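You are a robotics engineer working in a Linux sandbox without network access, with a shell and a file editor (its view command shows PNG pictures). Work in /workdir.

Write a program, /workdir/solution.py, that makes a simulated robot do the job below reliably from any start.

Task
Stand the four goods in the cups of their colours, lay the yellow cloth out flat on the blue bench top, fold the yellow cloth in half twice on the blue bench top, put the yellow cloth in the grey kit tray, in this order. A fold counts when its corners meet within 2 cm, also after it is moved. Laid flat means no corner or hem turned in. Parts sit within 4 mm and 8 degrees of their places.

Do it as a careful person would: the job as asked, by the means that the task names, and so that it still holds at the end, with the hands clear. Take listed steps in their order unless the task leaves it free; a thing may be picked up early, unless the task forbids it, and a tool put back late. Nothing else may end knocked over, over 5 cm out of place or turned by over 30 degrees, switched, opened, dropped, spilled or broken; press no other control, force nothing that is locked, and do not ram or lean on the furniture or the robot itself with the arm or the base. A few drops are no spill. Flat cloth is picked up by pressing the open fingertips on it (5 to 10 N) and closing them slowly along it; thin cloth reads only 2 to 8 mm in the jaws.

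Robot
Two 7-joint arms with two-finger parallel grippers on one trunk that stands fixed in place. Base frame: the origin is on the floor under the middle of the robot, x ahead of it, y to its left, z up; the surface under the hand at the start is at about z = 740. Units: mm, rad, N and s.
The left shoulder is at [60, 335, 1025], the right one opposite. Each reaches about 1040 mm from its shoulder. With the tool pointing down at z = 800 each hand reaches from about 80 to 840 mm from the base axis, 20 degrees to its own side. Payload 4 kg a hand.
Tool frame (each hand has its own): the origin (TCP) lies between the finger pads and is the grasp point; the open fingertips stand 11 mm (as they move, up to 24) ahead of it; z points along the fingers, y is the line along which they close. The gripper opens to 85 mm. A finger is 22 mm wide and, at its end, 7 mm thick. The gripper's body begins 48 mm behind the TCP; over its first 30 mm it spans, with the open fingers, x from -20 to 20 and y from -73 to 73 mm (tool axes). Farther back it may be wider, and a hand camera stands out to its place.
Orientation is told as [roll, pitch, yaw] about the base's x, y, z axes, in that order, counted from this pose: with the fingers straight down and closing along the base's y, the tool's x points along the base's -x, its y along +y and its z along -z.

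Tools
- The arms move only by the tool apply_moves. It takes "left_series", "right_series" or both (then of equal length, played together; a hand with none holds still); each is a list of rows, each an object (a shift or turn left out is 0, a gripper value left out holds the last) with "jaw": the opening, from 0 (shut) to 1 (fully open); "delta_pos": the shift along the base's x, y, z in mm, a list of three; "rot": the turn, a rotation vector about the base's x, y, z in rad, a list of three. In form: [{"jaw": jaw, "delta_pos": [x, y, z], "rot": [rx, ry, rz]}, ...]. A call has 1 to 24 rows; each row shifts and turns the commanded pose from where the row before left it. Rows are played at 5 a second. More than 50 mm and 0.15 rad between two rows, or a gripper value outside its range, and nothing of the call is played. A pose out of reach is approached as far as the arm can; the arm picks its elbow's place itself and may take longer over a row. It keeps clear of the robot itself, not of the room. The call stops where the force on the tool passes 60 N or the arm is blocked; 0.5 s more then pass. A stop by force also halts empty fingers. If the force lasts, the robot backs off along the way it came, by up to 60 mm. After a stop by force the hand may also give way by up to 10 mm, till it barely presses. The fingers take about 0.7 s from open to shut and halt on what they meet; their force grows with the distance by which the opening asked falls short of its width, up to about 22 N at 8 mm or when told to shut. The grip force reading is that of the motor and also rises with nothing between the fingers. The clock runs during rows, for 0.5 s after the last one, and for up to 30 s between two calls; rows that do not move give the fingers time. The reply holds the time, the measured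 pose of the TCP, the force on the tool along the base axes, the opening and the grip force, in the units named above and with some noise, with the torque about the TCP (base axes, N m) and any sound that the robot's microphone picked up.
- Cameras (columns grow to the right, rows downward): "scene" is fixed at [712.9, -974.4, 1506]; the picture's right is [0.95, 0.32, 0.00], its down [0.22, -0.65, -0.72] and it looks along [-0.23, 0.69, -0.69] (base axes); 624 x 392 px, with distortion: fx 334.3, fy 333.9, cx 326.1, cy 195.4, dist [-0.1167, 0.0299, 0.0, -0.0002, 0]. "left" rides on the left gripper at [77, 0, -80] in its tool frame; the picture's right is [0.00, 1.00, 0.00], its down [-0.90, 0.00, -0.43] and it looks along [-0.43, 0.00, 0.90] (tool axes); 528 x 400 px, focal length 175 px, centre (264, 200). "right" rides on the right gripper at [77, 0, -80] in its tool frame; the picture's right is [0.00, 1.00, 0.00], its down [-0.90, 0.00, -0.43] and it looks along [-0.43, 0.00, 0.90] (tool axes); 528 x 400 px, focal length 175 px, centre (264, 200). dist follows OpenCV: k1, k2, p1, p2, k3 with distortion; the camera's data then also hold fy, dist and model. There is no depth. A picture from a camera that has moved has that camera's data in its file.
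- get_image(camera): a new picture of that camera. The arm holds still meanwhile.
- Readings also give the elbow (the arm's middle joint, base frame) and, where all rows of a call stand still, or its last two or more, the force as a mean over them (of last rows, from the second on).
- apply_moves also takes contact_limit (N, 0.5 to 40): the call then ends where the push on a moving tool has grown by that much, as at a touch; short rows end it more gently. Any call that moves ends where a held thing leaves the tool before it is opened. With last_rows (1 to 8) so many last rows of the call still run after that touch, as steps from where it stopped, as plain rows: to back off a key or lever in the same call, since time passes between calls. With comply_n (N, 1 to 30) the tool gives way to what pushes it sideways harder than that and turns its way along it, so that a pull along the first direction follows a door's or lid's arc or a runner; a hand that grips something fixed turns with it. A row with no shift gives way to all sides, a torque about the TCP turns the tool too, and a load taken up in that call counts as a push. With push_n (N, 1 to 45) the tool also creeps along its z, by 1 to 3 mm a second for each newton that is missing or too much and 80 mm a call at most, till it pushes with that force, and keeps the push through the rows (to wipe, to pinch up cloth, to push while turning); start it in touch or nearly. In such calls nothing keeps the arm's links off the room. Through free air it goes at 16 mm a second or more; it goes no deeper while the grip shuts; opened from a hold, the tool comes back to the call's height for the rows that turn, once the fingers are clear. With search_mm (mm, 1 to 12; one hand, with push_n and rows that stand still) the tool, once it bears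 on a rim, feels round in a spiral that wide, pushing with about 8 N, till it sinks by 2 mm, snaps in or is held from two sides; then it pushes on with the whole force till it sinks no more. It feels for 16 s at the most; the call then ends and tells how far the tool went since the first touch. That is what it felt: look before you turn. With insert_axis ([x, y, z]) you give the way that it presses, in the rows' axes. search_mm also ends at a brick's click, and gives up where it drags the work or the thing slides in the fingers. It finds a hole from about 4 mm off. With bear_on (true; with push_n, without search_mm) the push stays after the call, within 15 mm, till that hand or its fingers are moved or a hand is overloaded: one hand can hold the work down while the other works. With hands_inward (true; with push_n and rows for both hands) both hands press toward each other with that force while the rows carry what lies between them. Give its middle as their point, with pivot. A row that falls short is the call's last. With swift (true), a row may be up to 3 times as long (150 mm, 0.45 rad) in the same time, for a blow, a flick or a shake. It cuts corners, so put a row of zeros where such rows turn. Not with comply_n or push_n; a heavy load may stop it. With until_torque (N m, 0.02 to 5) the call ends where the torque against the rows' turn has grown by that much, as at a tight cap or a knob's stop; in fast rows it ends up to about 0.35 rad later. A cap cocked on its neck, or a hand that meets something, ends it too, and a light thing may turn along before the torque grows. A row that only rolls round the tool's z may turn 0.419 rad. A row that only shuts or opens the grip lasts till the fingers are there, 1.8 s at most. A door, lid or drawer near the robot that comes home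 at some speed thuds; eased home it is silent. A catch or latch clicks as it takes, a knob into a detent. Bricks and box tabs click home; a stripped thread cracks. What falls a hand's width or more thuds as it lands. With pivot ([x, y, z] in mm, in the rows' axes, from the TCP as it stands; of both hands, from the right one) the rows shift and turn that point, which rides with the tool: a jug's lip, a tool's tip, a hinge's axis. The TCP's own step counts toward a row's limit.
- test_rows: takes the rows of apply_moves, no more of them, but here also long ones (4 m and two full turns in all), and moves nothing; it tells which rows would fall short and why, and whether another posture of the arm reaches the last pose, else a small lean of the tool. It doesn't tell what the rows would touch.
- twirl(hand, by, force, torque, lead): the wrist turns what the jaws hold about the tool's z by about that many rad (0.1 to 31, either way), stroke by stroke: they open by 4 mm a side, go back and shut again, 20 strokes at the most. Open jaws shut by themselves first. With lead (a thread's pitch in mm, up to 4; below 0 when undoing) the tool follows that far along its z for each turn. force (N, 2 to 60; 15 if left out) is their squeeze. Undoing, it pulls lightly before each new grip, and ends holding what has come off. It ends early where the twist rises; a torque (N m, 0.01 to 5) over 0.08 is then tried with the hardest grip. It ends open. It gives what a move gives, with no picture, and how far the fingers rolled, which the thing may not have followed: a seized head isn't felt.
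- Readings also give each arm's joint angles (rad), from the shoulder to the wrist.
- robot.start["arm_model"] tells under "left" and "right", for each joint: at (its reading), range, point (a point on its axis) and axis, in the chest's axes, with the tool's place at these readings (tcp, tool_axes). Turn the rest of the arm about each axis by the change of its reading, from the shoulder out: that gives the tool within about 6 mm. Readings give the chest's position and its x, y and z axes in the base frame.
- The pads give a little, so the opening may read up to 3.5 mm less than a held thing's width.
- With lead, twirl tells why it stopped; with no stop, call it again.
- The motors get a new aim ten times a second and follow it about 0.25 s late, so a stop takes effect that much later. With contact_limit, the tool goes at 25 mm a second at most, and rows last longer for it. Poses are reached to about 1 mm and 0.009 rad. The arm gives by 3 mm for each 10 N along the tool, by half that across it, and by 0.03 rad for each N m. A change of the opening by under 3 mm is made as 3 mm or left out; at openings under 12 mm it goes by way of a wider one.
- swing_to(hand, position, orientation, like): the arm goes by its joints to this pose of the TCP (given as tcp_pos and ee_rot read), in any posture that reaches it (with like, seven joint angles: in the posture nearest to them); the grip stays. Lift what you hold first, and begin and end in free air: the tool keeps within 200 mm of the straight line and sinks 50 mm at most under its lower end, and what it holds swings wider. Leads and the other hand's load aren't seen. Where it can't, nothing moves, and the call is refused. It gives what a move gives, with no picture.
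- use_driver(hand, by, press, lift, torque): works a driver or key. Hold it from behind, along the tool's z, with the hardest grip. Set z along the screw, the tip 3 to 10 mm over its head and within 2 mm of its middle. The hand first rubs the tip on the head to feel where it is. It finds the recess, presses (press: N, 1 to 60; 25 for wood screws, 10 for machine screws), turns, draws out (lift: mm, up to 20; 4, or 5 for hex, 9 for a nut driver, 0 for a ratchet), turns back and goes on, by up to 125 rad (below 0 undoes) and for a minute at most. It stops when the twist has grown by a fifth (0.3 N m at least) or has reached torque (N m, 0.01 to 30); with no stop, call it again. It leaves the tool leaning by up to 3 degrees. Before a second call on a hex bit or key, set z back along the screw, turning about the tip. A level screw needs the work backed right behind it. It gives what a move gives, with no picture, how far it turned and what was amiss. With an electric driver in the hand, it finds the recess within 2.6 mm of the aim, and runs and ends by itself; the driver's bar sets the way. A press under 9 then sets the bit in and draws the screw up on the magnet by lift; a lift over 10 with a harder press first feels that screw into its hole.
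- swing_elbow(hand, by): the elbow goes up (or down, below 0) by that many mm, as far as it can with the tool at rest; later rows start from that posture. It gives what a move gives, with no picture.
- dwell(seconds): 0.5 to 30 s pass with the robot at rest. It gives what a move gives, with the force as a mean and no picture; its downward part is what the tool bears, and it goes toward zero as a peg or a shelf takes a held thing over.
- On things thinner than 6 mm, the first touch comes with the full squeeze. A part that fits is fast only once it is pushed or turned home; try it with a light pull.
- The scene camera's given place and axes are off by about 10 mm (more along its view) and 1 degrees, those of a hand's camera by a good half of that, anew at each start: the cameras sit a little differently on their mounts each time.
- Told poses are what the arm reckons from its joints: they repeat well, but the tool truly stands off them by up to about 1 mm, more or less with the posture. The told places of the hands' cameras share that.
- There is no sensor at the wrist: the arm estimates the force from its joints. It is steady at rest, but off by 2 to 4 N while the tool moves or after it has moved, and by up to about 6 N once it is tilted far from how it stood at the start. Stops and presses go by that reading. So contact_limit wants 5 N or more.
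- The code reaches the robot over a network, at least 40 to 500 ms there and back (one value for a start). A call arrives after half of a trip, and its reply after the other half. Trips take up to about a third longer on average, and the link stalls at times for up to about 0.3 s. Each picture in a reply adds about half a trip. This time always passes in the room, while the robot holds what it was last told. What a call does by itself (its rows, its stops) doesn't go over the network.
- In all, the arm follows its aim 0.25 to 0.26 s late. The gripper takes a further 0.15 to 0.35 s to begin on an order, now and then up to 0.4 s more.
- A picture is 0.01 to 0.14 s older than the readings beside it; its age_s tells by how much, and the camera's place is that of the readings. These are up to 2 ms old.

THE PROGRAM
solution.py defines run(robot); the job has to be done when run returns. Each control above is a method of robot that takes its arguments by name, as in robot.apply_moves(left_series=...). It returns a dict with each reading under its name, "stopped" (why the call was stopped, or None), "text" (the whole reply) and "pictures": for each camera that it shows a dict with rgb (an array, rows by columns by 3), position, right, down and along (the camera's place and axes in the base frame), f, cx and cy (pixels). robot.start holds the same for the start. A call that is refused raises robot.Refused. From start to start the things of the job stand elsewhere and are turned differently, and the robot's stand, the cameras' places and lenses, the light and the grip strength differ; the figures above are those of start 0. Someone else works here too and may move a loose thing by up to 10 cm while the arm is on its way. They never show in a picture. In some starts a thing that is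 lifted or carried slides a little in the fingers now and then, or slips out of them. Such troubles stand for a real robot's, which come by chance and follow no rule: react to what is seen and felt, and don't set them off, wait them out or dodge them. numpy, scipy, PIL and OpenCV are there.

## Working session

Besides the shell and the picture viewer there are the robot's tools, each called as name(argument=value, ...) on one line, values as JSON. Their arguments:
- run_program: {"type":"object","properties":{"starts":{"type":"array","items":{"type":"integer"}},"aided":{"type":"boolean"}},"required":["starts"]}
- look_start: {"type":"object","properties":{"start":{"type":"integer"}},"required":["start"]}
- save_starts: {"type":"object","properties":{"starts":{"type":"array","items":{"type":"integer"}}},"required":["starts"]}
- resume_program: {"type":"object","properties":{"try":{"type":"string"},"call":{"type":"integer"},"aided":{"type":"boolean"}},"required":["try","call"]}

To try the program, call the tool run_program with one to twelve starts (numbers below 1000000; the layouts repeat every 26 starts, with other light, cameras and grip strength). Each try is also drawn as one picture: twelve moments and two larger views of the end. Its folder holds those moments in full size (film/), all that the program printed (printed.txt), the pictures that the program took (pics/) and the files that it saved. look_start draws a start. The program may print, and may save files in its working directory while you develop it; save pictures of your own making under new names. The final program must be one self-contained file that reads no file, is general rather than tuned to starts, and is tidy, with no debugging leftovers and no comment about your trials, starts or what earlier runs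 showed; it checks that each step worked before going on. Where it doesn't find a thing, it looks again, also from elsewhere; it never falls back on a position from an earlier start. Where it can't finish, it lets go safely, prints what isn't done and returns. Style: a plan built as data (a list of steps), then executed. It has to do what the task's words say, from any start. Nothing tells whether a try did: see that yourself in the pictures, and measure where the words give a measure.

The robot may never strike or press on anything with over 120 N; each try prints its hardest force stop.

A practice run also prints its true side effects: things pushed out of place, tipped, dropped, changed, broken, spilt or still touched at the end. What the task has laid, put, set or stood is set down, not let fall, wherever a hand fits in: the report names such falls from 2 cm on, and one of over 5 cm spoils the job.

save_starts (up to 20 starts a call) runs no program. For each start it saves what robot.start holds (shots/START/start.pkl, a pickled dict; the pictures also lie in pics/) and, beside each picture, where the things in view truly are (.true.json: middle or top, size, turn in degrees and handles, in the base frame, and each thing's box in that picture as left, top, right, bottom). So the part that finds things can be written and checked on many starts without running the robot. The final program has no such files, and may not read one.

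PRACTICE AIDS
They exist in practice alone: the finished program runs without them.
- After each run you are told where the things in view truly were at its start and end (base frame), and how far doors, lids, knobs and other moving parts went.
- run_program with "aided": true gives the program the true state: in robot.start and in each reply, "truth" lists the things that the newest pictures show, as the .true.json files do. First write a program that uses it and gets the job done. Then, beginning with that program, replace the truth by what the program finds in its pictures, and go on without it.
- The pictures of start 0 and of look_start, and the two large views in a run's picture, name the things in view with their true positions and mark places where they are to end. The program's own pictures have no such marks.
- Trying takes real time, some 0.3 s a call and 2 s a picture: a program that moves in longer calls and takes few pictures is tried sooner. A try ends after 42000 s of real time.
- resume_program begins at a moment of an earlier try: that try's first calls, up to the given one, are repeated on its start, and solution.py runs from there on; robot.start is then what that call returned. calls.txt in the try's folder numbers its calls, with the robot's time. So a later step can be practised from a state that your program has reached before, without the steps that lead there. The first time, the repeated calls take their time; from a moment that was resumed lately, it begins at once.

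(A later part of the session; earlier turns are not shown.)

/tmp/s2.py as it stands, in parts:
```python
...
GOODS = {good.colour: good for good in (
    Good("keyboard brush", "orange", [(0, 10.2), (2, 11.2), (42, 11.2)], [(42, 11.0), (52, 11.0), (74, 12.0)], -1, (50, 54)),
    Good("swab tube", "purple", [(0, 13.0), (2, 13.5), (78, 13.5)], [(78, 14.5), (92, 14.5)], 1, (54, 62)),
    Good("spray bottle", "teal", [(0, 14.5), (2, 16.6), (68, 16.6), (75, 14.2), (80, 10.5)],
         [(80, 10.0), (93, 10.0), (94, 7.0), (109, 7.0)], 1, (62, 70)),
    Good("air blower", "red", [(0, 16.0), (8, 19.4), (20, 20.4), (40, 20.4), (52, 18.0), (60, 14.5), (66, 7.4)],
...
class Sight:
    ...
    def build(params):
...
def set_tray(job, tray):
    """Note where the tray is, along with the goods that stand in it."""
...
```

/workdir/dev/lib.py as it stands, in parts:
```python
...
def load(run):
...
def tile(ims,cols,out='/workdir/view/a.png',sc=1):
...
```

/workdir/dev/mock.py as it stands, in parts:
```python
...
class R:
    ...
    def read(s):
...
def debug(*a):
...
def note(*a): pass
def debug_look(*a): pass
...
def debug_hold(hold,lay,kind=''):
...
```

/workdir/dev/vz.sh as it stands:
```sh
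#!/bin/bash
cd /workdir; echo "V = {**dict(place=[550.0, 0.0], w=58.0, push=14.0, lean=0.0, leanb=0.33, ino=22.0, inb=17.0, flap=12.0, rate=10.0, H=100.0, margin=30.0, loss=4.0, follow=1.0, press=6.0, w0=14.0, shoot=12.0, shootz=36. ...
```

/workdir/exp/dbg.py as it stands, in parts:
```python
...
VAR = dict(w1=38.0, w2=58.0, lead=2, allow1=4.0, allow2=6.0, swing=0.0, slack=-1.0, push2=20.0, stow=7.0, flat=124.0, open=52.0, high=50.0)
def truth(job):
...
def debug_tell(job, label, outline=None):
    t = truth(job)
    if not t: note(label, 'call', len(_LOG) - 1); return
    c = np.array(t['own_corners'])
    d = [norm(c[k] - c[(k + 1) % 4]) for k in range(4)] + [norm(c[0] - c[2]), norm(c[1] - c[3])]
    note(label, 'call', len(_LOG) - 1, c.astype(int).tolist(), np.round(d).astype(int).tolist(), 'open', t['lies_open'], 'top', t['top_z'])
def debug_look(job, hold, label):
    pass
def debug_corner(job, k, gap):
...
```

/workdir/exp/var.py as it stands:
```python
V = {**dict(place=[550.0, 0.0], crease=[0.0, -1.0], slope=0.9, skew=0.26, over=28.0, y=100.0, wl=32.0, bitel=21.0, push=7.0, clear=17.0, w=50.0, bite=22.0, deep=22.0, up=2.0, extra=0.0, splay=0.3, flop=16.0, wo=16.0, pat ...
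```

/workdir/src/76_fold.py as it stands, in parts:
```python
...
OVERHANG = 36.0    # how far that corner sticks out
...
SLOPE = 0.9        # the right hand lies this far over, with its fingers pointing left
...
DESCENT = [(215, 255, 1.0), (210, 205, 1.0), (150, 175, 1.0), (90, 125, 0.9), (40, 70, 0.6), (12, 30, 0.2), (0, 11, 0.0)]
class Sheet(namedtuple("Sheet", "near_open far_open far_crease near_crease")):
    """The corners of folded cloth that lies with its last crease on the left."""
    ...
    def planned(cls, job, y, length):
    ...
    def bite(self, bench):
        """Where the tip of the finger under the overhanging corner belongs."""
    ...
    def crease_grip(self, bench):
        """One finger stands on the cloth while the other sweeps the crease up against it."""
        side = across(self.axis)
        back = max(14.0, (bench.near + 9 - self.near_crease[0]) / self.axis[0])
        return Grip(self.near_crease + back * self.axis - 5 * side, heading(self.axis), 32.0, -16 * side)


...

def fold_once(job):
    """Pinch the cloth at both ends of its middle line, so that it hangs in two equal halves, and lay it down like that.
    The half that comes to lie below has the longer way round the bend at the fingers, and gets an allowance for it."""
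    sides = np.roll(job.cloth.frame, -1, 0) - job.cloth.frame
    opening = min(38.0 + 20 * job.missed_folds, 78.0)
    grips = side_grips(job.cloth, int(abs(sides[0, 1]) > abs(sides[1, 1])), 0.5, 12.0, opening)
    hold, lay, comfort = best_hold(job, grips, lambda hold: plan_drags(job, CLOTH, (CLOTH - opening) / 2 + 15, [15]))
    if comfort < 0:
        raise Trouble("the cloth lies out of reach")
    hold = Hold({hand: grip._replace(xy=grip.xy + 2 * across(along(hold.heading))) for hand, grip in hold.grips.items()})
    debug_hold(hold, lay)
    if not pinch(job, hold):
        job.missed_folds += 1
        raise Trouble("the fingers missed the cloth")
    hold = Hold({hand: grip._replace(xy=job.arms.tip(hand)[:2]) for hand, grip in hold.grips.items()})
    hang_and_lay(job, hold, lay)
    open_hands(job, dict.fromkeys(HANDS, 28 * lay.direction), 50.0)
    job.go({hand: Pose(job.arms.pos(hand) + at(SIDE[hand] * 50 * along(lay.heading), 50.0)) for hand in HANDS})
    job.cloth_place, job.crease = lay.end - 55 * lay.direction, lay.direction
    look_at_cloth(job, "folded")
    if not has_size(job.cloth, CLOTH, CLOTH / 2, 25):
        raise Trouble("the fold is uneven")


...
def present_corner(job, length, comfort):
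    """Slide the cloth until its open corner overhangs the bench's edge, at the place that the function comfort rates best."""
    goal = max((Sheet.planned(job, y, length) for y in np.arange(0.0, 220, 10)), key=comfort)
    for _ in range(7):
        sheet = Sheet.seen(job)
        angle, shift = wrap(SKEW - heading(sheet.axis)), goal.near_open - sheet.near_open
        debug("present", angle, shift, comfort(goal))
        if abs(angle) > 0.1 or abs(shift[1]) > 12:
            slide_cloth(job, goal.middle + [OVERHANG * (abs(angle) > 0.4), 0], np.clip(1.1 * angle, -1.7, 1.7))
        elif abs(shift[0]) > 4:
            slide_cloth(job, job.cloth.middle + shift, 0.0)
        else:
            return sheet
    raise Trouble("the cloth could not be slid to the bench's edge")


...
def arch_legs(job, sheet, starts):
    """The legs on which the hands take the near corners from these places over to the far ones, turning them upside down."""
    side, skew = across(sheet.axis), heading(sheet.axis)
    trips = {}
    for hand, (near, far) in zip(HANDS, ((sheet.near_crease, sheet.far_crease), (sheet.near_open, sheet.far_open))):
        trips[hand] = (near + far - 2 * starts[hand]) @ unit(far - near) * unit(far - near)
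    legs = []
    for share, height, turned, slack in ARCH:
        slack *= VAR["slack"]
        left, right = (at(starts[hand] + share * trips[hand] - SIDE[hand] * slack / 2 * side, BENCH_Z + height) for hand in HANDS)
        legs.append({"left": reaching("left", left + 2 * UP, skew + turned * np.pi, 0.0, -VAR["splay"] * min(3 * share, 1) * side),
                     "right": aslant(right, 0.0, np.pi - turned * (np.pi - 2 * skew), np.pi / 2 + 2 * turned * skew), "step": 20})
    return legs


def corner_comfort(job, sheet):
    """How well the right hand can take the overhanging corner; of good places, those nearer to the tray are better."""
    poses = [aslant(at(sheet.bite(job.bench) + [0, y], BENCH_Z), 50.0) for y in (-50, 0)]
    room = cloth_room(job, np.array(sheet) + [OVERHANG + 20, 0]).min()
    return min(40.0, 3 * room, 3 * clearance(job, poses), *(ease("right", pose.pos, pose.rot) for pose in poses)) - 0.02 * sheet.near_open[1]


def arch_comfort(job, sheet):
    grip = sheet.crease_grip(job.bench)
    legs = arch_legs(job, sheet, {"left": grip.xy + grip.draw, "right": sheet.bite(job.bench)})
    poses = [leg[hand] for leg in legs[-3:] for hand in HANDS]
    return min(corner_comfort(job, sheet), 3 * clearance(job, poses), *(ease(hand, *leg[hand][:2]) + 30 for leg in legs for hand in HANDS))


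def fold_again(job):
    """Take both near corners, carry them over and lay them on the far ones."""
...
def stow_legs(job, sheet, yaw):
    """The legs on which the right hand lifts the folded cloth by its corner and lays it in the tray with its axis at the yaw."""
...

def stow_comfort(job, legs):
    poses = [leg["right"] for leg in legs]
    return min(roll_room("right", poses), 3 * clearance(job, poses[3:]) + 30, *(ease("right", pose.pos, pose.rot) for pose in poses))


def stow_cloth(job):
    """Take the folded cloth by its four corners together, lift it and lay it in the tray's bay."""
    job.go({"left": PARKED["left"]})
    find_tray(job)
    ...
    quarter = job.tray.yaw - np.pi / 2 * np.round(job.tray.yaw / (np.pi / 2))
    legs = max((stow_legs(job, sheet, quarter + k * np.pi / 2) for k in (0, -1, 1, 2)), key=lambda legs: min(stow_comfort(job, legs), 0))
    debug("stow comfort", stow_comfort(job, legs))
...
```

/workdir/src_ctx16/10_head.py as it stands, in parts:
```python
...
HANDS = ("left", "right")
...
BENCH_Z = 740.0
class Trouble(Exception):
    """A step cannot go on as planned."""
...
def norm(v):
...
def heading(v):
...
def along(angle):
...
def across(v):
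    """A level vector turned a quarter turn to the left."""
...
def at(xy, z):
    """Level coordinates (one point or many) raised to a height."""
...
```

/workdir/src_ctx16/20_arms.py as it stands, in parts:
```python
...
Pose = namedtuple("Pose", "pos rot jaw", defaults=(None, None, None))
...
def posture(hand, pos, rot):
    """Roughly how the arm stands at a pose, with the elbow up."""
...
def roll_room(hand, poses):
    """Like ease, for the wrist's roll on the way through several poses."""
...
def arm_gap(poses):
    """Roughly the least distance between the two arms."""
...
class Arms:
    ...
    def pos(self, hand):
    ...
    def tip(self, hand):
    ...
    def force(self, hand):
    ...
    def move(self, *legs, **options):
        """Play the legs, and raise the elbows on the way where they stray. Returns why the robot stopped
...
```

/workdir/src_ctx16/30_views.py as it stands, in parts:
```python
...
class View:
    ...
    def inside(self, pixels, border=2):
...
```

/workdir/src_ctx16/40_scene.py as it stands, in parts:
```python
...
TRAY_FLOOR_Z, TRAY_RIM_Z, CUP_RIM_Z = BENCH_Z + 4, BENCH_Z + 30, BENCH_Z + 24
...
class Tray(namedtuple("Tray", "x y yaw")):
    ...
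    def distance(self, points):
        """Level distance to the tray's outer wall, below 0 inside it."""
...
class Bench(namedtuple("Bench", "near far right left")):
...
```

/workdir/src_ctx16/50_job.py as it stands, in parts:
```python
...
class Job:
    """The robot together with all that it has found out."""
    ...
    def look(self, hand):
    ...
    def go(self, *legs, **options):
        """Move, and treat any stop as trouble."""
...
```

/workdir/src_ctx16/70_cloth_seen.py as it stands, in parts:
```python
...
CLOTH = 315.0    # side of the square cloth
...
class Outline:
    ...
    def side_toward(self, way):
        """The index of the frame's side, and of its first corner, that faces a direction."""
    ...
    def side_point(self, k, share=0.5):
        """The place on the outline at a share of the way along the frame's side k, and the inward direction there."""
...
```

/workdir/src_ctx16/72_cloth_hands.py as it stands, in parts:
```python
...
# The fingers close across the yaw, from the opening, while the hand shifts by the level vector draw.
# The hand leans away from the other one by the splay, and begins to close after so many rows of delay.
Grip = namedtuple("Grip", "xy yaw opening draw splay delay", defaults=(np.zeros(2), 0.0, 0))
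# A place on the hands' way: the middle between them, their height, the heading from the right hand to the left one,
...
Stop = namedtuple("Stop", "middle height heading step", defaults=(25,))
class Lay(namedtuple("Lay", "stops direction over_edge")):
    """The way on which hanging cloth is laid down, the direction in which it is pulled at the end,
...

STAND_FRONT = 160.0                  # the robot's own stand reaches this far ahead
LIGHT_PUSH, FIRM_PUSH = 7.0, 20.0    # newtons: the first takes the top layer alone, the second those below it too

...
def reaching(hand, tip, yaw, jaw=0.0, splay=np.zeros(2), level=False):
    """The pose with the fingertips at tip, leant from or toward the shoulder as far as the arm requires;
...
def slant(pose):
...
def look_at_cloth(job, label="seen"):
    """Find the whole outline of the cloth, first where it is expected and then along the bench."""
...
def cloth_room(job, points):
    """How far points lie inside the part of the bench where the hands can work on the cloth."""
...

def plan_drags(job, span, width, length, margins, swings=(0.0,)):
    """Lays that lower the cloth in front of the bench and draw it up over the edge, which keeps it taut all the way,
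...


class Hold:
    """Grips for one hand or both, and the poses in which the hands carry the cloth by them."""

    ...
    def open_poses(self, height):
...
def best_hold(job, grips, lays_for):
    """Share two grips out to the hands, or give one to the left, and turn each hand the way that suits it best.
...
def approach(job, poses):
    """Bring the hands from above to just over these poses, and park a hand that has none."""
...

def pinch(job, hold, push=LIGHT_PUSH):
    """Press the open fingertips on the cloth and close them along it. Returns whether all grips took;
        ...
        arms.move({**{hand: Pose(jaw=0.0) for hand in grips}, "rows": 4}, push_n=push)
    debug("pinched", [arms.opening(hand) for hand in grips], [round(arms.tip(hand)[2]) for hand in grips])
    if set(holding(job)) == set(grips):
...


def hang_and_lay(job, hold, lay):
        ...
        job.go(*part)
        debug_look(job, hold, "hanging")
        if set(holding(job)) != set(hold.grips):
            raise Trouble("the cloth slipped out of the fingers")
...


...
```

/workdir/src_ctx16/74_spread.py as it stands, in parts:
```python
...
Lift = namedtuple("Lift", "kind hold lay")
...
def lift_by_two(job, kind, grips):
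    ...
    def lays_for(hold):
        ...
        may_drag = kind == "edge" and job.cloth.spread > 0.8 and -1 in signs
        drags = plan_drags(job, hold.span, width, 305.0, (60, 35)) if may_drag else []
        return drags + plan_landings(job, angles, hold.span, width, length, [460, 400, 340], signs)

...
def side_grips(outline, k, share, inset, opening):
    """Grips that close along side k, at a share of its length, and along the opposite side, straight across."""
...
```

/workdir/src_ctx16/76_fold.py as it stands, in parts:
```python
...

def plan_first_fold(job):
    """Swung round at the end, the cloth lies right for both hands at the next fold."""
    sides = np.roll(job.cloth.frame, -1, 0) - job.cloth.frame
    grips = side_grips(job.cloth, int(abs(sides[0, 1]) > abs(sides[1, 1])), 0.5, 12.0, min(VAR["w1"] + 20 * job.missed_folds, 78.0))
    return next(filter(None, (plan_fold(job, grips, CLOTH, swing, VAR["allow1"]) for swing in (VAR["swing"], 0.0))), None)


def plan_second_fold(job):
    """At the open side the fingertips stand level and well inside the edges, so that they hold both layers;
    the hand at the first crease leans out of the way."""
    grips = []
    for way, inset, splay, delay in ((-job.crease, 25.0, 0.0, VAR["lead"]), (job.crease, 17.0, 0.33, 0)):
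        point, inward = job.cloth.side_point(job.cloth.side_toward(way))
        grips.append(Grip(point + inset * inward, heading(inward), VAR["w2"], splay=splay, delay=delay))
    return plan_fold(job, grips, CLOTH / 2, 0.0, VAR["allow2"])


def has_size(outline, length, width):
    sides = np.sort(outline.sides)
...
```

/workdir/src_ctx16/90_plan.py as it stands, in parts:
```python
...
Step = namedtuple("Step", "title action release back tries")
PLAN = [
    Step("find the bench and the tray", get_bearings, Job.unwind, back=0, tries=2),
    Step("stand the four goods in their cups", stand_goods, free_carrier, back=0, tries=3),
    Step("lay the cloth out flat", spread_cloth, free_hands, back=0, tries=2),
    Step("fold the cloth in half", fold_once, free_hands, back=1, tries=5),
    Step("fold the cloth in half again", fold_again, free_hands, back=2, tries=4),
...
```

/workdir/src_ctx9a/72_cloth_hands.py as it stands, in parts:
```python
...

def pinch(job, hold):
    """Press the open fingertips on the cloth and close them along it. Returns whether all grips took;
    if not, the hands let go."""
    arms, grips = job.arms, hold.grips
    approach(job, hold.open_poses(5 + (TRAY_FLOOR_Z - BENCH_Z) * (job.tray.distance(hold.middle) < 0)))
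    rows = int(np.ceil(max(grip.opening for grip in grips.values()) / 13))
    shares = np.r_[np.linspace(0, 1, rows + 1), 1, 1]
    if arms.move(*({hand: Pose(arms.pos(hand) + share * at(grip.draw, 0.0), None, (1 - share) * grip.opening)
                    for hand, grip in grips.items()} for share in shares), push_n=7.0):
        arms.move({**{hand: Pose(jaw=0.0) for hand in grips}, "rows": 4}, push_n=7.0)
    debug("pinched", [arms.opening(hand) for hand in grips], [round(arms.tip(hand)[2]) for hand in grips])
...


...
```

```bash
cd /workdir; python3 - <<'E'
import re
p='src/72_cloth_hands.py'; s=open(p).read()
s=s.replace('''# The hand leans away from the other one by the splay, and begins to close after so many rows of delay.
Grip = namedtuple("Grip", "xy yaw opening draw splay delay", defaults=(np.zeros(2), 0.0, 0))''','''# The hand leans away from the other one by the splay.
Grip = namedtuple("Grip", "xy yaw opening draw splay", defaults=(np.zeros(2), 0.0))''')
s=s.replace('''STAND_FRONT = 160.0                  # the robot's own stand reaches this far ahead
LIGHT_PUSH, FIRM_PUSH = 7.0, 20.0    # newtons: the first takes the top layer alone, the second those below it too''','''STAND_FRONT = 160.0    # the robot's own stand reaches this far ahead
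PUSH = 7.0             # newtons with which the fingertips press on the cloth''')
a=s.index('def plan_drags'); b=s.index('class Hold')
s=s[:a]+'''def plan_drags(job, width, length, margins):
    """Lays that lower the cloth in front of the bench and draw it up over the edge, which keeps it taut all the way,
    until it lies a margin inside."""
    near, lays = job.bench.near, []
    drop = near - min(50.0, (near - STAND_FRONT) / 2)
    swept = np.array([(x, y) for x in np.linspace(near + 20, near + length + 30, 10) for y in (-width / 2, width / 2)])
    lanes = [y for y in np.arange(0.0, 400, 10) if cloth_room(job, swept + [0, y]).min() > -10]
    for y, margin in itertools.product(lanes[:7:6], margins):
        end = near + length + margin
        way = [(drop, length + 15, 40), (drop, length - 50, 25), (near - 5, 30, 30), (end - 15, 16, 20), (end, 11, 20)]
        lays.append(Lay([Stop(np.array([x, y]), height, np.pi / 2, step) for x, height, step in way], along(0.0), True))
    return lays


'''+s[b:]
a=s.index('def pinch'); b=s.index('    debug("pinched"')
s=s[:a]+'''def pinch(job, hold):
    """Press the open fingertips on the cloth and close them along it. Returns whether all grips took;
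    if not, the hands let go."""
    arms, grips = job.arms, hold.grips
    approach(job, hold.open_poses(5 + (TRAY_FLOOR_Z - BENCH_Z) * (job.tray.distance(hold.middle) < 0)))
    rows = int(np.ceil(max(grip.opening for grip in grips.values()) / 13))
    if arms.move(*({hand: Pose(arms.pos(hand) + share * at(grip.draw, 0.0), None, (1 - share) * grip.opening)
                    for hand, grip in grips.items()} for share in np.minimum(np.arange(rows + 3) / rows, 1)), push_n=PUSH):
        arms.move({**{hand: Pose(jaw=0.0) for hand in grips}, "rows": 4}, push_n=PUSH)
'''+s[b:]
s=s.replace('        debug_look(job, hold, "hanging")\n','')
open(p,'w').write(s)
p='src/74_spread.py'; s=open(p).read()
s=s.replace('plan_drags(job, hold.span, width, 305.0, (60, 35))','plan_drags(job, width, 305.0, (60, 35))')
open(p,'w').write(s)
p='src/76_fold.py'; s=open(p).read()
a=s.index('def fold_once'); b=s.index('    debug_hold(hold, lay)\n')
s=s[:a]+'''def plan_first_fold(job):
    """The lift by both ends of the cloth's middle line, or None if the arms cannot make it. The half that comes
    to lie below has the longer way round the bend at the fingers, and gets an allowance for it."""
    sides = np.roll(job.cloth.frame, -1, 0) - job.cloth.frame
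    opening = min(38.0 + 20 * job.missed_folds, 78.0)
    grips = side_grips(job.cloth, int(abs(sides[0, 1]) > abs(sides[1, 1])), 0.5, 12.0, opening)
    hold, lay, comfort = best_hold(job, grips, lambda _: plan_drags(job, CLOTH, (CLOTH - opening) / 2 + 15, [15]))
    hold = Hold({hand: grip._replace(xy=grip.xy + 2 * across(along(hold.heading))) for hand, grip in hold.grips.items()})
    return Lift("fold", hold, lay) if comfort >= 0 else None


def fold_once(job):
    """Lift the cloth so that it hangs in two equal halves, lay it down like that, and check its new size."""
    lift = plan_first_fold(job)
    if not lift:
        raise Trouble("the cloth lies out of reach")
    _, hold, lay = lift
'''+s[b:]
open(p,'w').write(s)
p='exp/dbg.py'; s=open(p).read()
s=re.sub(r'VAR = dict\(.*\)','VAR = dict(slide=7.0, w=50.0, deep=15.0, slack=1.0, splay=0.3, flop=20.0, tray=0.6, tilt=0.4, pics=False)',s)
s=s.replace('''def debug_look(job, hold, label):
    pass''','''def debug_look(job, hands, label):
    t = truth(job); a = job.arms
    if t:
        c = np.array(t['own_corners']); c = c[np.argsort(c[:, 2])]
        note('res', label, 'call', len(_LOG), 'rel', (c - a.tip('right')).round().astype(int).tolist(), 'jaws', a.opening('right'), a.opening('left'), 'tip', a.tip('right').round(), 'F', a.force('right').round())
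    if VAR['pics']:
        for h in hands.split(): job.look(h)''')
s=s.replace("'top', t['top_z'])","'top', t['top_z'], 'err %.0f/%.0f' % (max(d), max(norm((a - b)[:2]) for a in c for b in c)))")
open(p,'w').write(s)
E
grep -n "PUSH\|push_n" src/73_smooth.py | head -5
cat > exp/g2.py <<'E'
VAR.update(V)
_EXTRA = dict(cloth_place=np.array(V['place']), missed_folds=0, crease=np.array(V['crease']), load=None, upset=set(), overhang=False)
def experiment(job):
    look_at_cloth(job); job.crease = job.cloth.side_point(job.cloth.side_toward(-job.crease))[1]
    if V['fold']: fold_again(job)
    stow_cloth(job)
PLAN[:] = [Step('exp', experiment, free_hands, 0, 1)]
E
cat > dev/vg.sh <<'E'
#!/bin/bash
cd /workdir; echo "V = {**dict(place=[550.0, 0.0], crease=[0.0, -1.0], pics=True, fold=True), **dict($1)}" > exp/var.py; dev/build.sh exp/dbg.py exp/state.py exp/var.py exp/g2.py $2
E
sed -i 's/^VAR=dict.*/VAR=dict(slide=7.0, w=50.0, deep=15.0, slack=1.0, splay=0.3, flop=20.0, tray=0.6, tilt=0.4, pics=False)/' dev/lib.py
sed -n 1,40p dev/mock.py | cut -c1-200
```

```text
43:    job.go({hand: Pose(), "rows": 3}, push_n=push)
59:        job.go({hand: poses[1], "step": 8}, push_n=4.0)
71:        job.go({hand: tip, "rows": 4}, push_n=5.0)
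107:    job.go({**{hand: Pose() for hand in HANDS}, "rows": 3}, push_n=4.5)
109:    job.go(*({**{hand: Pose(path[k].pos + shifts[hand]) for hand, path in poses.items()}, "step": 12} for k in (1, 2)), push_n=4.5)
# kinematic dry run of the cloth stage with scripted outlines: catches code errors, reports reach and arm gaps
import sys,os; os.chdir('/tmp'); src=open('/workdir/solution.py').read(); exec(compile(src,'solution.py','exec'))
def poly(P):
    P=np.array(P,float); return Outline(np.concatenate([np.linspace(a,b,60,endpoint=False) for a,b in zip(P,np.roll(P,-1,0))]))
def rect(c,d,l,w): return poly([c+d*a*l/2+across(d)*b*w/2 for a,b in ((-1,-1),(1,-1),(1,1),(-1,1))])
import pickle; MODEL=pickle.load(open('/workdir/dev/ik.pkl','rb'))[0]
class R:
    class Refused(Exception): pass
    def __init__(s):
        s.c={h:Chain(MODEL[h],[0,0,1025]) for h in HANDS}; s.q={h:s.c[h].at.copy() for h in HANDS}; s.swings=0
        s.p={h:s.c[h].tcp+[0,0,1025] for h in HANDS}; s.r={h:np.array(MODEL[h]['tool_axes']).T for h in HANDS}; s.w={h:85.0 for h in HANDS}; s.start=s.read(); s.worst={}; s.rows=0
    def read(s):
        d={'stopped':None,'t':0,'arm_model':MODEL,'chest position':[0,0,1025]}
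        for h in HANDS:
            d[h+'_tcp_pos']=s.p[h].tolist(); d[h+'_ee_rot']=Rotation.from_matrix(s.r[h]@FINGERS_DOWN).as_euler('xyz'); d[h+'_gripper_width']=max(s.w[h],3)
            d[h+'_joint angles']=s.q[h].tolist(); d[h+'_contact_force']=[0,0,0]; d[h+'_elbow']=s.c[h].frames(s.q[h])[0][3]
        return d
    def settle(s,h):
        c=s.c[h]; Q=np.eye(3)
        for own in turn(c.axes*(s.q[h]-c.at)[:,None]): Q=Q@own
        Q=Q@np.array(MODEL[h]['tool_axes']).T; s.q[h]=c.after(s.q[h],dict(delta_pos=s.p[h]-c.frames(s.q[h])[2],rot=Rotation.from_matrix(s.r[h]@Q.T).as_rotvec()))
    def swing_elbow(s,hand,by):
        c=s.c[hand]; s.swings+=1
        for _ in range(200):
            P,A,t=c.frames(s.q[hand]); n=np.linalg.svd(np.c_[np.cross(A,t-P)/1000,A].T)[2][-1]*0.03
            z=[c.frames(s.q[hand]+k*n)[0][3][2] for k in (0,1,-1)]; k=np.argmax(z)
            if k==0: break
            s.q[hand]=s.q[hand]+n*(0,1,-1)[k]
        s.settle(hand); return s.read()
    def apply_moves(s,**k):
        n=len(k.get('left_series') or k['right_series']); assert n<=24
        for i in range(n):
            s.rows+=1
            for h in HANDS:
                if h+'_series' in k:
                    row=k[h+'_series'][i]; assert norm(row['delta_pos'])<=50 and norm(row['rot'])<=0.15
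                    s.p[h]=s.p[h]+row['delta_pos']; s.r[h]=turn(row['rot'])@s.r[h]; s.w[h]=row.get('jaw',s.w[h]/85)*85
                    s.q[h]=s.c[h].after(s.q[h],row); s.settle(h)
                a=posture(h,s.p[h],s.r[h]); q=s.q[h]; lim=np.minimum(q-s.c[h].ranges[:,0],s.c[h].ranges[:,1]-q)
                for key,v in (('span',735-a.span),('j%d'%(lim.argmin()+1),100*lim.min()+8),('q2',100*q[1]+12),('q6',100*q[5]-10),('wall',job.bench.left-s.c[h].frames(q)[0][3][1]-55),('low',hand_corner
```

```bash
cd /workdir; grep -n "def set_tray" -A12 src/*.py | cut -d- -f3- | head -16; cat > dev/t_k.py <<'E'
exec(open('dev/lib.py').read())
Ls=sorted(set(pickle.load(open('dev/layouts.pkl','rb'))))
for b,t in Ls:
    job=Job.__new__(Job); job.bench=Bench(*b); job.goods={}; job.seated=set(GOODS); job.lost=set(); job.load=None; job.tray=Tray(*t); set_tray(job,job.tray)
    t0=time.time()
    s=max((Sheet.planned(job,y,CLOTH) for y in np.arange(0.0,220,10)),key=lambda s:arch_comfort(job,s))
    g=s.crease_grip(job.bench); legs=arch_legs(job,s,{"left":g.xy+g.draw,"right":s.bite(job.bench)})
    p=Hold({'left':g}).open_poses(5)['left']; P=[posture('left',q.pos,q.rot) for q in [p]+[l['left'] for l in legs]]
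    out='%d %d y%d c%.0f'%(b[0],b[3],s.near_open[1],arch_comfort(job,s))+' L slant %.2f roll %.2f>%.2f bend %.2f span %d'%(slant(p),P[0].roll,P[-1].roll,min(q.bend for q in P),min(q.span for q in P))+' gap %d'%min(arm_gap({h:l[h] for h in HANDS}) for l in legs)+' Rroll %d'%roll_room('right',[l['right'] for l in legs])
    s=max((Sheet.planned(job,y,CLOTH/2) for y in np.arange(0.0,220,10)),key=lambda s:corner_comfort(job,s))
    q=job.tray.yaw-np.pi/2*np.round(job.tray.yaw/(np.pi/2))
    print(out,'| y%d c%.0f'%(s.near_open[1],corner_comfort(job,s)),[round(stow_comfort(job,stow_legs(job,s,q+k*np.pi/2))) for k in (0,-1,1,2)],'%.1fs'%(time.time()-t0))
E
python3 dev/t_k.py
```

```text
src/60_goods.py:10:def set_tray(job, tray):
    """Note where the tray is, along with the goods that stand in it."""
    job.tray = tray
    job.goods.update({colour: in_cup(job, colour) for colour in job.seated})


def see_tray(job, view, held=None):
    """Update the tray's place from a picture. Returns whether the cups were where they were expected."""
    placings = [in_cup(job, colour) for colour in job.seated] + ([held] if held else [])
    hidden = sum(silhouette(view, p._replace(foot=p.foot + UP * max(CUP_RIM_Z - p.foot[2], 0))) for p in placings)
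    tray = refit_tray(view, job.tray, hidden)
    debug("tray", tray, job.tray)
    if tray:
216 544 y210 c-22 L slant 0.40 roll -3.08>0.64 bend 0.55 span 295 gap 57 Rroll 262 | y180 c-4 [-34, -22, 12, 16] 0.3s
216 544 y180 c-4 L slant 0.36 roll -3.11>0.59 bend 0.50 span 290 gap 57 Rroll 266 | y180 c-4 [19, -171, -34, -302] 0.2s
266 494 y140 c-3 L slant 0.20 roll -3.13>0.46 bend 0.41 span 295 gap 57 Rroll 254 | y140 c-3 [18, -139, -34, -276] 0.2s
266 544 y140 c-3 L slant 0.20 roll -3.13>0.46 bend 0.41 span 295 gap 57 Rroll 254 | y140 c-3 [19, -127, -34, -277] 0.2s
316 494 y70 c-1 L slant 0.08 roll 3.03>0.29 bend 0.34 span 316 gap 57 Rroll 236 | y70 c-1 [-11, -90, -34, -245] 0.2s
316 544 y70 c-1 L slant 0.08 roll 3.03>0.29 bend 0.34 span 316 gap 57 Rroll 236 | y70 c-1 [-7, -81, -34, -252] 0.2s
316 644 y110 c-2 L slant 0.08 roll 3.12>0.36 bend 0.35 span 314 gap 57 Rroll 232 | y70 c-1 [-6, -31, -34, 21] 0.3s
366 494 y0 c0 L slant 0.00 roll 2.87>0.13 bend 0.42 span 378 gap 57 Rroll 205 | y0 c0 [-69, -40, -34, -216] 0.2s
366 544 y10 c-0 L slant 0.00 roll 2.89>0.15 bend 0.41 span 373 gap 57 Rroll 205 | y0 c0 [-63, -32, -34, -227] 0.2s
366 594 y60 c-1 L slant 0.00 roll 3.02>0.23 bend 0.36 span 352 gap 57 Rroll 203 | y0 c0 [-57, -16, -34, 21] 0.2s
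416 494 y0 c0 L slant 0.00 roll 2.93>0.08 bend 0.51 span 422 gap 57 Rroll 166 | y0 c0 [-65, 10, -34, -189] 0.2s
416 544 y10 c-0 L slant 0.00 roll 2.95>0.10 bend 0.50 span 417 gap 57 Rroll 166 | y0 c0 [-66, 5, -36, -201] 0.2s
416 644 y130 c-3 L slant 0.00 roll -3.04>0.29 bend 0.42 span 381 gap 57 Rroll 153 | y0 c0 [-77, -20, -41, 21] 0.3s
```

```bash
cd /workdir; python3 - <<'E'
p='src/76_fold.py'; s=open(p).read()
s=s.replace("heading(self.axis), 32.0, -16 * side)","heading(self.axis) + np.pi, 32.0, -16 * side)")
s=s.replace("skew + turned * np.pi, 0.0,","skew + (1 + 0.9 * turned) * np.pi, 0.0,")
s=s.replace("[OVERHANG + 20, 0]).min()","[OVERHANG + 40, 0]).min()")
a=s.index("    legs = []\n    for xy, height, tilt"); b=s.index("def stow_comfort")
s=s[:a]+'''    way = [(tip + ahead * diagonal, BENCH_Z + height, tilt, 0.0, slope)
           for ahead, height, tilt, slope in ((15, 40, 0.2, SLOPE), (70, 130, 0.8, 0.75), (130, length + 60, 1.0, VAR["tray"]))]
    way += [(end + back * length / 195 * around @ diagonal, TRAY_FLOOR_Z + height, tilt, by, VAR["tray"]) for back, height, tilt in DESCENT]
    return [{"right": reaching("right", at(xy, z), np.pi + turned, 0.0,
                               slope * along(np.pi / 2 + turned) - VAR["tilt"] * tilt * along(heading(diagonal) + turned)), "step": 25}
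            for xy, z, tilt, turned, slope in way]


'''+s[b:]
s=s.replace("np.arange(0.0, 220, 10)","np.arange(0.0, 260, 10)")
open(p,'w').write(s)
E
sed -i 's/np.arange(0.0,220,10)/np.arange(0.0,260,10)/g' dev/t_k.py; python3 dev/t_k.py
```

```text
216 544 y250 c23 L slant 0.40 roll 0.10>-2.13 bend 0.54 span 291 gap 69 Rroll 258 | y220 c36 [-34, 8, 8, 16] 0.3s
216 544 y220 c36 L slant 0.40 roll 0.07>-2.17 bend 0.54 span 296 gap 70 Rroll 261 | y220 c36 [19, 17, -34, -300] 0.3s
266 494 y190 c36 L slant 0.20 roll 0.10>-2.28 bend 0.39 span 290 gap 66 Rroll 247 | y190 c36 [9, 7, -34, -276] 0.3s
266 544 y190 c36 L slant 0.20 roll 0.10>-2.28 bend 0.39 span 290 gap 66 Rroll 247 | y190 c36 [13, 11, -34, -274] 0.3s
316 494 y150 c37 L slant 0.08 roll 0.08>-2.40 bend 0.33 span 305 gap 64 Rroll 226 | y150 c37 [17, 9, -34, -243] 0.3s
316 544 y150 c37 L slant 0.08 roll 0.08>-2.40 bend 0.33 span 305 gap 64 Rroll 226 | y150 c37 [8, 7, -34, -248] 0.3s
316 644 y150 c37 L slant 0.08 roll 0.08>-2.40 bend 0.33 span 305 gap 64 Rroll 226 | y150 c37 [11, 6, -34, -256] 0.3s
366 494 y60 c39 L slant 0.00 roll -0.13>-2.60 bend 0.36 span 352 gap 64 Rroll 203 | y60 c39 [12, 16, -34, -212] 0.3s
366 544 y60 c39 L slant 0.00 roll -0.13>-2.60 bend 0.36 span 352 gap 64 Rroll 203 | y60 c39 [16, 9, -34, -220] 0.3s
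366 594 y80 c38 L slant 0.00 roll -0.07>-2.56 bend 0.34 span 345 gap 64 Rroll 201 | y60 c39 [19, -1, -34, -227] 0.3s
416 494 y0 c40 L slant 0.00 roll -0.21>-2.75 bend 0.51 span 422 gap 64 Rroll 166 | y0 c40 [9, 10, -27, -183] 0.3s
416 544 y30 c39 L slant 0.00 roll -0.15>-2.70 bend 0.48 span 409 gap 64 Rroll 165 | y0 c40 [9, 11, -25, -193] 0.3s
416 644 y130 c37 L slant 0.00 roll 0.10>-2.54 bend 0.42 span 381 gap 64 Rroll 153 | y10 c40 [11, 11, -18, 21] 0.3s
```

```bash
cd /workdir; python3 - <<'E'
p='src/76_fold.py'; s=open(p).read()
s=s.replace("return min(40.0, 3 * room","return min(15.0, 3 * room")
s=s.replace("for leg in legs[-3:] for hand in HANDS]","for leg in legs for hand in HANDS]")
s=s.replace("for k in (0, -1, 1, 2))","for k in (0, 2, 1, -1))")
open(p,'w').write(s)
E
python3 dev/t_k.py | cut -c1-30,88-; dev/vg.sh ""
```

```text
216 544 y250 c10 L slant 0.40 0 c11 [-34, 8, 8, 16] 0.4s
216 544 y200 c11 L slant 0.40 0 c11 [19, 17, -34, -300] 0.3s
266 494 y160 c12 L slant 0.20 0 c12 [9, 7, -34, -276] 0.3s
266 544 y160 c12 L slant 0.20 0 c12 [13, 11, -34, -274] 0.3s
316 494 y100 c13 L slant 0.08 00 c13 [17, 9, -34, -243] 0.3s
316 544 y100 c13 L slant 0.08 00 c13 [8, 7, -34, -248] 0.3s
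316 644 y120 c13 L slant 0.08 0 c13 [11, 6, -34, 21] 0.3s
366 494 y0 c15 L slant 0.00 ro15 [12, 16, -34, -212] 0.3s
366 544 y20 c15 L slant 0.00 rc15 [16, 9, -34, -220] 0.3s
366 594 y70 c14 L slant 0.00 rc15 [19, -1, -34, 21] 0.3s
416 494 y0 c15 L slant 0.00 ro15 [9, 10, -27, -183] 0.3s
416 544 y20 c15 L slant 0.00 rc15 [9, 11, -25, -193] 0.3s
416 644 y120 c13 L slant 0.00 c15 [11, 11, -18, 21] 0.3s
```

resume_program(try="055_start106", call=225, aided=true)

```text
start 106: the program ran to its end; ended at 573 s after 75 calls; force stops 0; side effects: none; picture: runs/075_start106/film.png
truly, at the start (base frame, mm): teal spray bottle middle [706.0, -3.0, 794.0], turned -160.0 degrees; orange keyboard brush middle [465.0, -101.0, 779.0], turned 68.0 degrees; red air blower middle [715.0, -242.0, 796.0], turned 25.0 degrees; purple swab tube middle [556.0, -35.0, 786.0], turned 19.0 degrees; yellow cloth middle [611.0, 158.0, 766.0], its own corners [[584.0, 125.0, 741.0], [682.0, 102.0, 741.0], [579.0, 91.0, 774.0], [604.0, 272.0, 742.0]], 19% lying open; blue bench top top [605.0, -5.0, 740.0], turned -90.0 degrees; grey kit tray top [479.0, -295.0, 744.0], turned -90.0 degrees; grey kit tray middle [515.0, -295.0, 755.0], turned -90.0 degrees
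truly, at the end (base frame, mm): teal spray bottle middle [622.0, -216.0, 798.0], turned 25.0 degrees; orange keyboard brush middle [622.0, -267.0, 783.0], turned 45.0 degrees; red air blower middle [622.0, -320.0, 800.0], turned -146.0 degrees; purple swab tube middle [621.0, -376.0, 790.0], turned -22.0 degrees; yellow cloth middle [414.0, 151.0, 745.0], its own corners [[321.0, 107.0, 749.0], [325.0, 108.0, 745.0], [319.0, 106.0, 743.0], [319.0, 106.0, 741.0]], 26% lying open; blue bench top top [605.0, -5.0, 740.0], turned -90.0 degrees; grey kit tray top [479.0, -295.0, 744.0], turned -90.0 degrees; grey kit tray middle [515.0, -295.0, 755.0], turned -90.0 degrees; red scrap tray middle [585.0, -770.0, 754.0], turned -90.0 degrees
```

```bash
cd /workdir; d=$(ls -d runs/* | tail -1); grep -h "^## \|present\|slide from\|comfort\|size\|Error\|wall" $d/dbg.txt | cut -c1-200; grep "get_image" $d/dbg.txt | cut -d' ' -f1 | tr '\n' ' '
```

```text
## state of 055_start106 [0]
## seen call 2 [[709, 77, 743], [706, 76, 750], [396, 67, 742], [397, 66, 741]] [8, 310, 2, 312, 313, 309] open 0.50 top 750.00 err 313/313
    present 2.85 [-426.07   20.08] 13.00
    slide from [554.75  -3.27 742.17]
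## turned call 9 [[417, 288, 743], [418, 284, 749], [429, -27, 743], [430, -27, 741]] [7, 311, 2, 315, 315, 311] open 0.49 top 760.00 err 315/315
    present 1.24 [-125.47 -189.42] 13.00
    slide from [494.45 130.42 742.28]
## turned call 18 [[317, 117, 743], [322, 116, 748], [618, 24, 743], [618, 24, 741]] [7, 310, 2, 315, 315, 310] open 0.48 top 762.00 err 315/315
    present -0.00 [-31.72  -7.04] 13.00
    slide from [491.91 137.37 742.07]
## turned call 25 [[290, 107, 740], [294, 106, 747], [594, 19, 743], [594, 20, 741]] [8, 312, 2, 316, 316, 312] open 0.49 top 762.00 err 316/316
    present -0.02 [-2.38  4.63] 13.00
## res taken call 32 rel [[295, -92, -1], [294, -93, 1], [-6, -5, 6], [0, -8, 9]] jaws 2.00 3.20 tip [299. 112. 742.] F [-1.  2.  0.]
## res down call 42 rel [[3, -19, -12], [2, -20, -11], [5, -9, 5], [-8, -7, 8]] jaws 2.00 2.40 tip [590.  39. 753.] F [-2.  5.  0.]
## res down call 44 rel [[3, -19, -13], [2, -19, -12], [5, -9, 5], [-8, -7, 7]] jaws 2.00 35.50 tip [590.  38. 754.] F [-3.  2. -2.]
## folded call 59 [[592, 22, 753], [590, 26, 748], [593, 19, 743], [593, 19, 741]] [7, 9, 2, 12, 10, 10] open 0.26 top 771.00 err 12/8
    size? 0.25 [155.92 156.11 158.23 162.27] [4.52 1.73 3.96 2.19] 2.88
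    present -1.58 [-311.13   80.02] 13.00
    slide from [534.9  111.4  743.47]
## Could not exp: stopped in row 2 (left hand): the held thing left the tool; the commanded pose is now the measured one.
## Not done: exp.
wall 436 cpu 2
2 9 18 25 32 42 44 59 68 
```

```bash
cd /workdir; sed -n '/^44 /,/^66 /p' runs/075_start106/dbg.txt | grep -v "^##\|^  " | cut -c1-150; python3 - <<'E'
import sys; sys.path.insert(0,'/workdir/dev'); from lib import *
L,c,V=load('075_start106'); ims=[]
for i,box in ((25,(150,10,400,240)),(32,(130,70,380,300)),(42,(130,70,380,300)),(44,(150,70,400,300)),(59,(150,10,400,240)),(68,(150,10,400,240))):
    v=[v for v in V if v.i==i][0]; ims.append(bgr(v)[box[1]:box[3],box[0]:box[2]])
tile(ims,3,sc=1.8)
E
```

```text
44 get_image {'camera': 'right'}
45 t510.7 mv1  r[584, 25, 775] w16.0 F[-4, 0, -2] e-453 
46 t511.8 swing_elbow {'hand': 'right', 'by': 200.0} r[584, 25, 775] w16.0 F[-3, 1, -2] e-449  right hand out of reach, approached as far as the arm c
47 t513.1 mv3  r[584, 25, 775] w16.0 F[-3, 1, -2] e-449 
48 t514.0 mv1  r[579, 16, 776] w16.0 F[-3, 0, -3] e-460 
49 t514.9 swing_elbow {'hand': 'right', 'by': 200.0} r[579, 17, 775] w16.0 F[-3, 0, -2] e-460  right hand out of reach, approached as far as the arm c
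50 t516.0 mv2  r[569, 0, 777] w16.0 F[-3, 0, -3] e-484 
51 t516.9 mv1  r[568, -4, 821] w16.0 F[-2, 2, -3] e-482 
52 t518.2 swing_elbow {'hand': 'right', 'by': 200.0} r[568, -4, 821] w16.0 F[-3, 2, -2] e-473  right hand out of reach, approached as far as the arm c
53 t519.1 mv1  r[567, -6, 864] w16.0 F[-4, 2, -2] e-469 
54 t520.1 mv1  r[567, -7, 910] w16.0 F[-3, 2, -2] e-453 
55 t521.1 swing_elbow {'hand': 'right', 'by': 200.0} r[567, -6, 910] w16.0 F[-3, 2, -2] e-453  right hand out of reach, approached as far as the arm c
56 t522.7 mv1  r[567, -7, 954] w16.0 F[-4, 2, -2] e-430 
57 t535.1 swing_to {'hand': 'right', 'position': [460.6, -451.0, 948.8], 'orientation': [0.002, -0.006, -2.6], 'like': [-0.504, 0.38, -0.288, 1.737, 0
58 t540.0 mv21  l[504, 110, 1080] w85.2 F[2, -2, -2] e257 r[460, -451, 950] w85.2 F[-2, 1, -2] e-409 
59 get_image {'camera': 'left'}
60 t542.9 mv6  l[471, 360, 950] w85.2 F[2, -2, 0] e338 
61 t545.8 mv11  r[517, -358, 979] w85.2 F[-1, -1, -2] e-428 
62 t547.0 swing_elbow {'hand': 'right', 'by': 200.0} r[517, -358, 980] w85.2 F[-2, -1, 0] e-413  right hand out of reach, approached as far as the arm
63 t548.2 mv3  r[534, -330, 988] w85.2 F[-2, 0, 0] e-418 
64 t549.5 swing_elbow {'hand': 'right', 'by': 200.0} r[534, -330, 988] w85.2 F[-2, 0, -1] e-400  right hand out of reach, approached as far as the arm
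65 t550.7 mv3  r[550, -301, 997] w85.2 F[-2, 1, -1] e-402 
66 t552.0 swing_elbow {'hand': 'right', 'by': 200.0} r[550, -302, 997] w85.2 F[-2, 1, -1] e-385  right hand out of reach, approached as far as the arm
```

View /workdir/view/a.png

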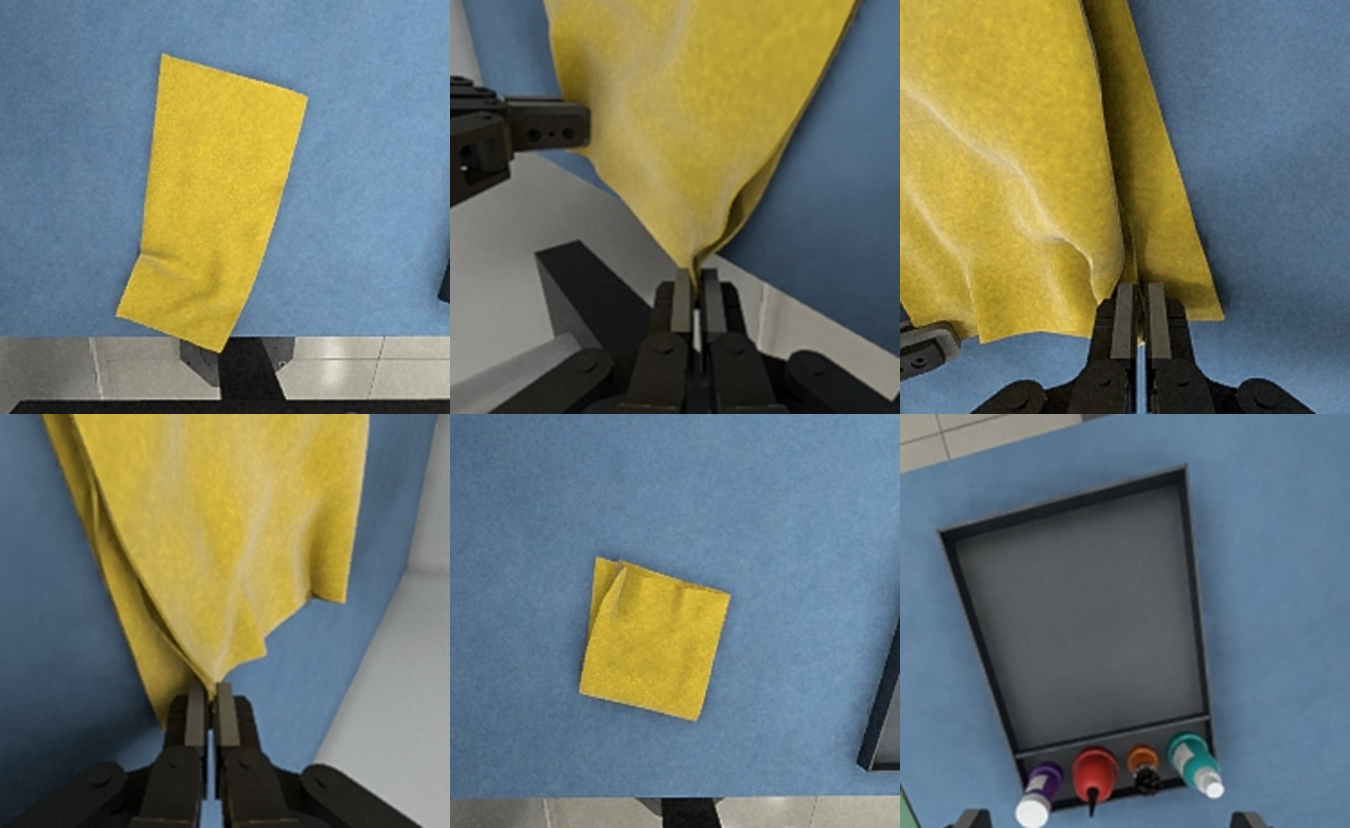

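```bash
cd /workdir; cat > dev/jo.py <<'E'
import sys,pickle,numpy as np
np.set_printoptions(precision=2,suppress=True,linewidth=200)
L=pickle.load(open(f'/workdir/runs/{sys.argv[1]}/log.pkl','rb')); h=sys.argv[2]
for i in range(int(sys.argv[3]),int(sys.argv[4])+1):
    r=L[i][1]
    if h+'_joint angles' in r: print(i,L[i][0][:6],len(L[i][2].get(h+'_series',[])),np.round(r[h+'_tcp_pos']),np.array(r[h+'_joint angles']),np.round(r[h+'_elbow']),r['stopped'] or '')
E
python3 dev/jo.py 075_start106 right 28 47; echo; python3 dev/jo.py 075_start106 left 27 43 | awk 'NR%2==0'
```

```text
28 apply_ 0 [ 460. -450.  950.] [-0.51  0.38 -0.29  1.74  0.12  1.04  0.72] [ 190. -409. 1417.] 
29 apply_ 12 [313.  19. 918.] [-0.38  0.74 -1.2   2.32 -1.24  0.01  0.75] [ 316. -441. 1340.] 
30 swing_ 0 [313.  19. 918.] [-0.38  0.74 -1.2   2.33 -1.24  0.01  0.75] [ 316. -441. 1340.] 
31 apply_ 23 [299.  94. 758.] [-0.14  1.6  -1.23  2.29 -0.55 -0.69  0.52] [ 475. -400. 1018.] 
33 apply_ 8 [353.  84. 828.] [-0.23  1.59 -1.51  2.27 -0.89 -0.83 -0.01] [ 467. -438. 1022.] 
34 swing_ 0 [352.  84. 828.] [-0.1   1.1  -1.01  2.28 -0.14 -0.44 -1.01] [ 431. -376. 1219.] 
35 apply_ 2 [373.  80. 842.] [-0.15  1.08 -1.06  2.25 -0.27 -0.39 -1.13] [ 424. -394. 1227.] 
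36 swing_ 0 [373.  80. 842.] [ 0.39  0.73 -0.22  2.27  0.92 -0.69 -2.59] [ 320. -230. 1340.] 
37 apply_ 3 [405.  72. 861.] [ 0.19  0.72 -0.44  2.21  0.9  -0.52 -2.9 ] [ 332. -285. 1343.] 
38 swing_ 0 [405.  72. 861.] [ 0.26  0.7  -0.33  2.21  0.95 -0.58 -2.98] [ 321. -266. 1349.] 
39 apply_ 5 [466.  56. 864.] [-0.1   0.86 -0.77  2.1   0.62 -0.27 -3.08] [ 373. -369. 1303.] 
40 swing_ 0 [467.  56. 864.] [-0.1   0.86 -0.77  2.1   0.62 -0.28 -3.08] [ 373. -369. 1304.] 
41 apply_ 13 [581.  22. 769.] [-0.29  1.32 -1.01  1.88 -0.45 -0.33 -3.03] [ 447. -455. 1134.] 
43 apply_ 0 [581.  21. 769.] [-0.29  1.32 -1.01  1.88 -0.45 -0.32 -3.02] [ 446. -454. 1136.] 
45 apply_ 1 [584.  25. 775.] [-0.29  1.31 -1.02  1.87 -0.5  -0.32 -2.98] [ 447. -453. 1137.] 
46 swing_ 0 [584.  25. 775.] [-0.28  1.3  -1.01  1.87 -0.46 -0.31 -3.04] [ 446. -450. 1142.] 
47 apply_ 3 [584.  25. 775.] [-0.28  1.3  -1.01  1.87 -0.46 -0.31 -3.04] [ 446. -450. 1142.] 

28 apply_ 6 [354. 209. 767.] [ 0.33  0.59 -0.07  2.23  0.1   0.36 -0.24] [ 284.  260. 1374.] 
30 swing_ 0 [354. 209. 767.] [ 0.33  0.59 -0.07  2.23  0.1   0.36 -0.24] [ 284.  260. 1374.] 
33 apply_ 8 [400. 199. 836.] [ 0.16  0.46 -0.08  2.09 -0.23  0.6  -0.47] [ 245.  305. 1402.] 
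35 apply_ 2 [418. 196. 849.] [ 0.12  0.47 -0.06  2.01 -0.32  0.7  -0.55] [ 251.  312. 1399.] 
37 apply_ 3 [448. 190. 867.] [ 0.12  0.5   0.    1.9  -0.41  0.83 -0.77] [ 261.  311. 1394.] 
39 apply_ 5 [504. 177. 870.] [ 0.23  0.59  0.14  1.71 -0.47  0.95 -1.24] [ 291.  283. 1373.] 
41 apply_ 13 [609. 156. 776.] [ 0.35  0.96  0.38  1.35 -0.72  1.05 -2.27] [ 387.  218. 1265.] 
```

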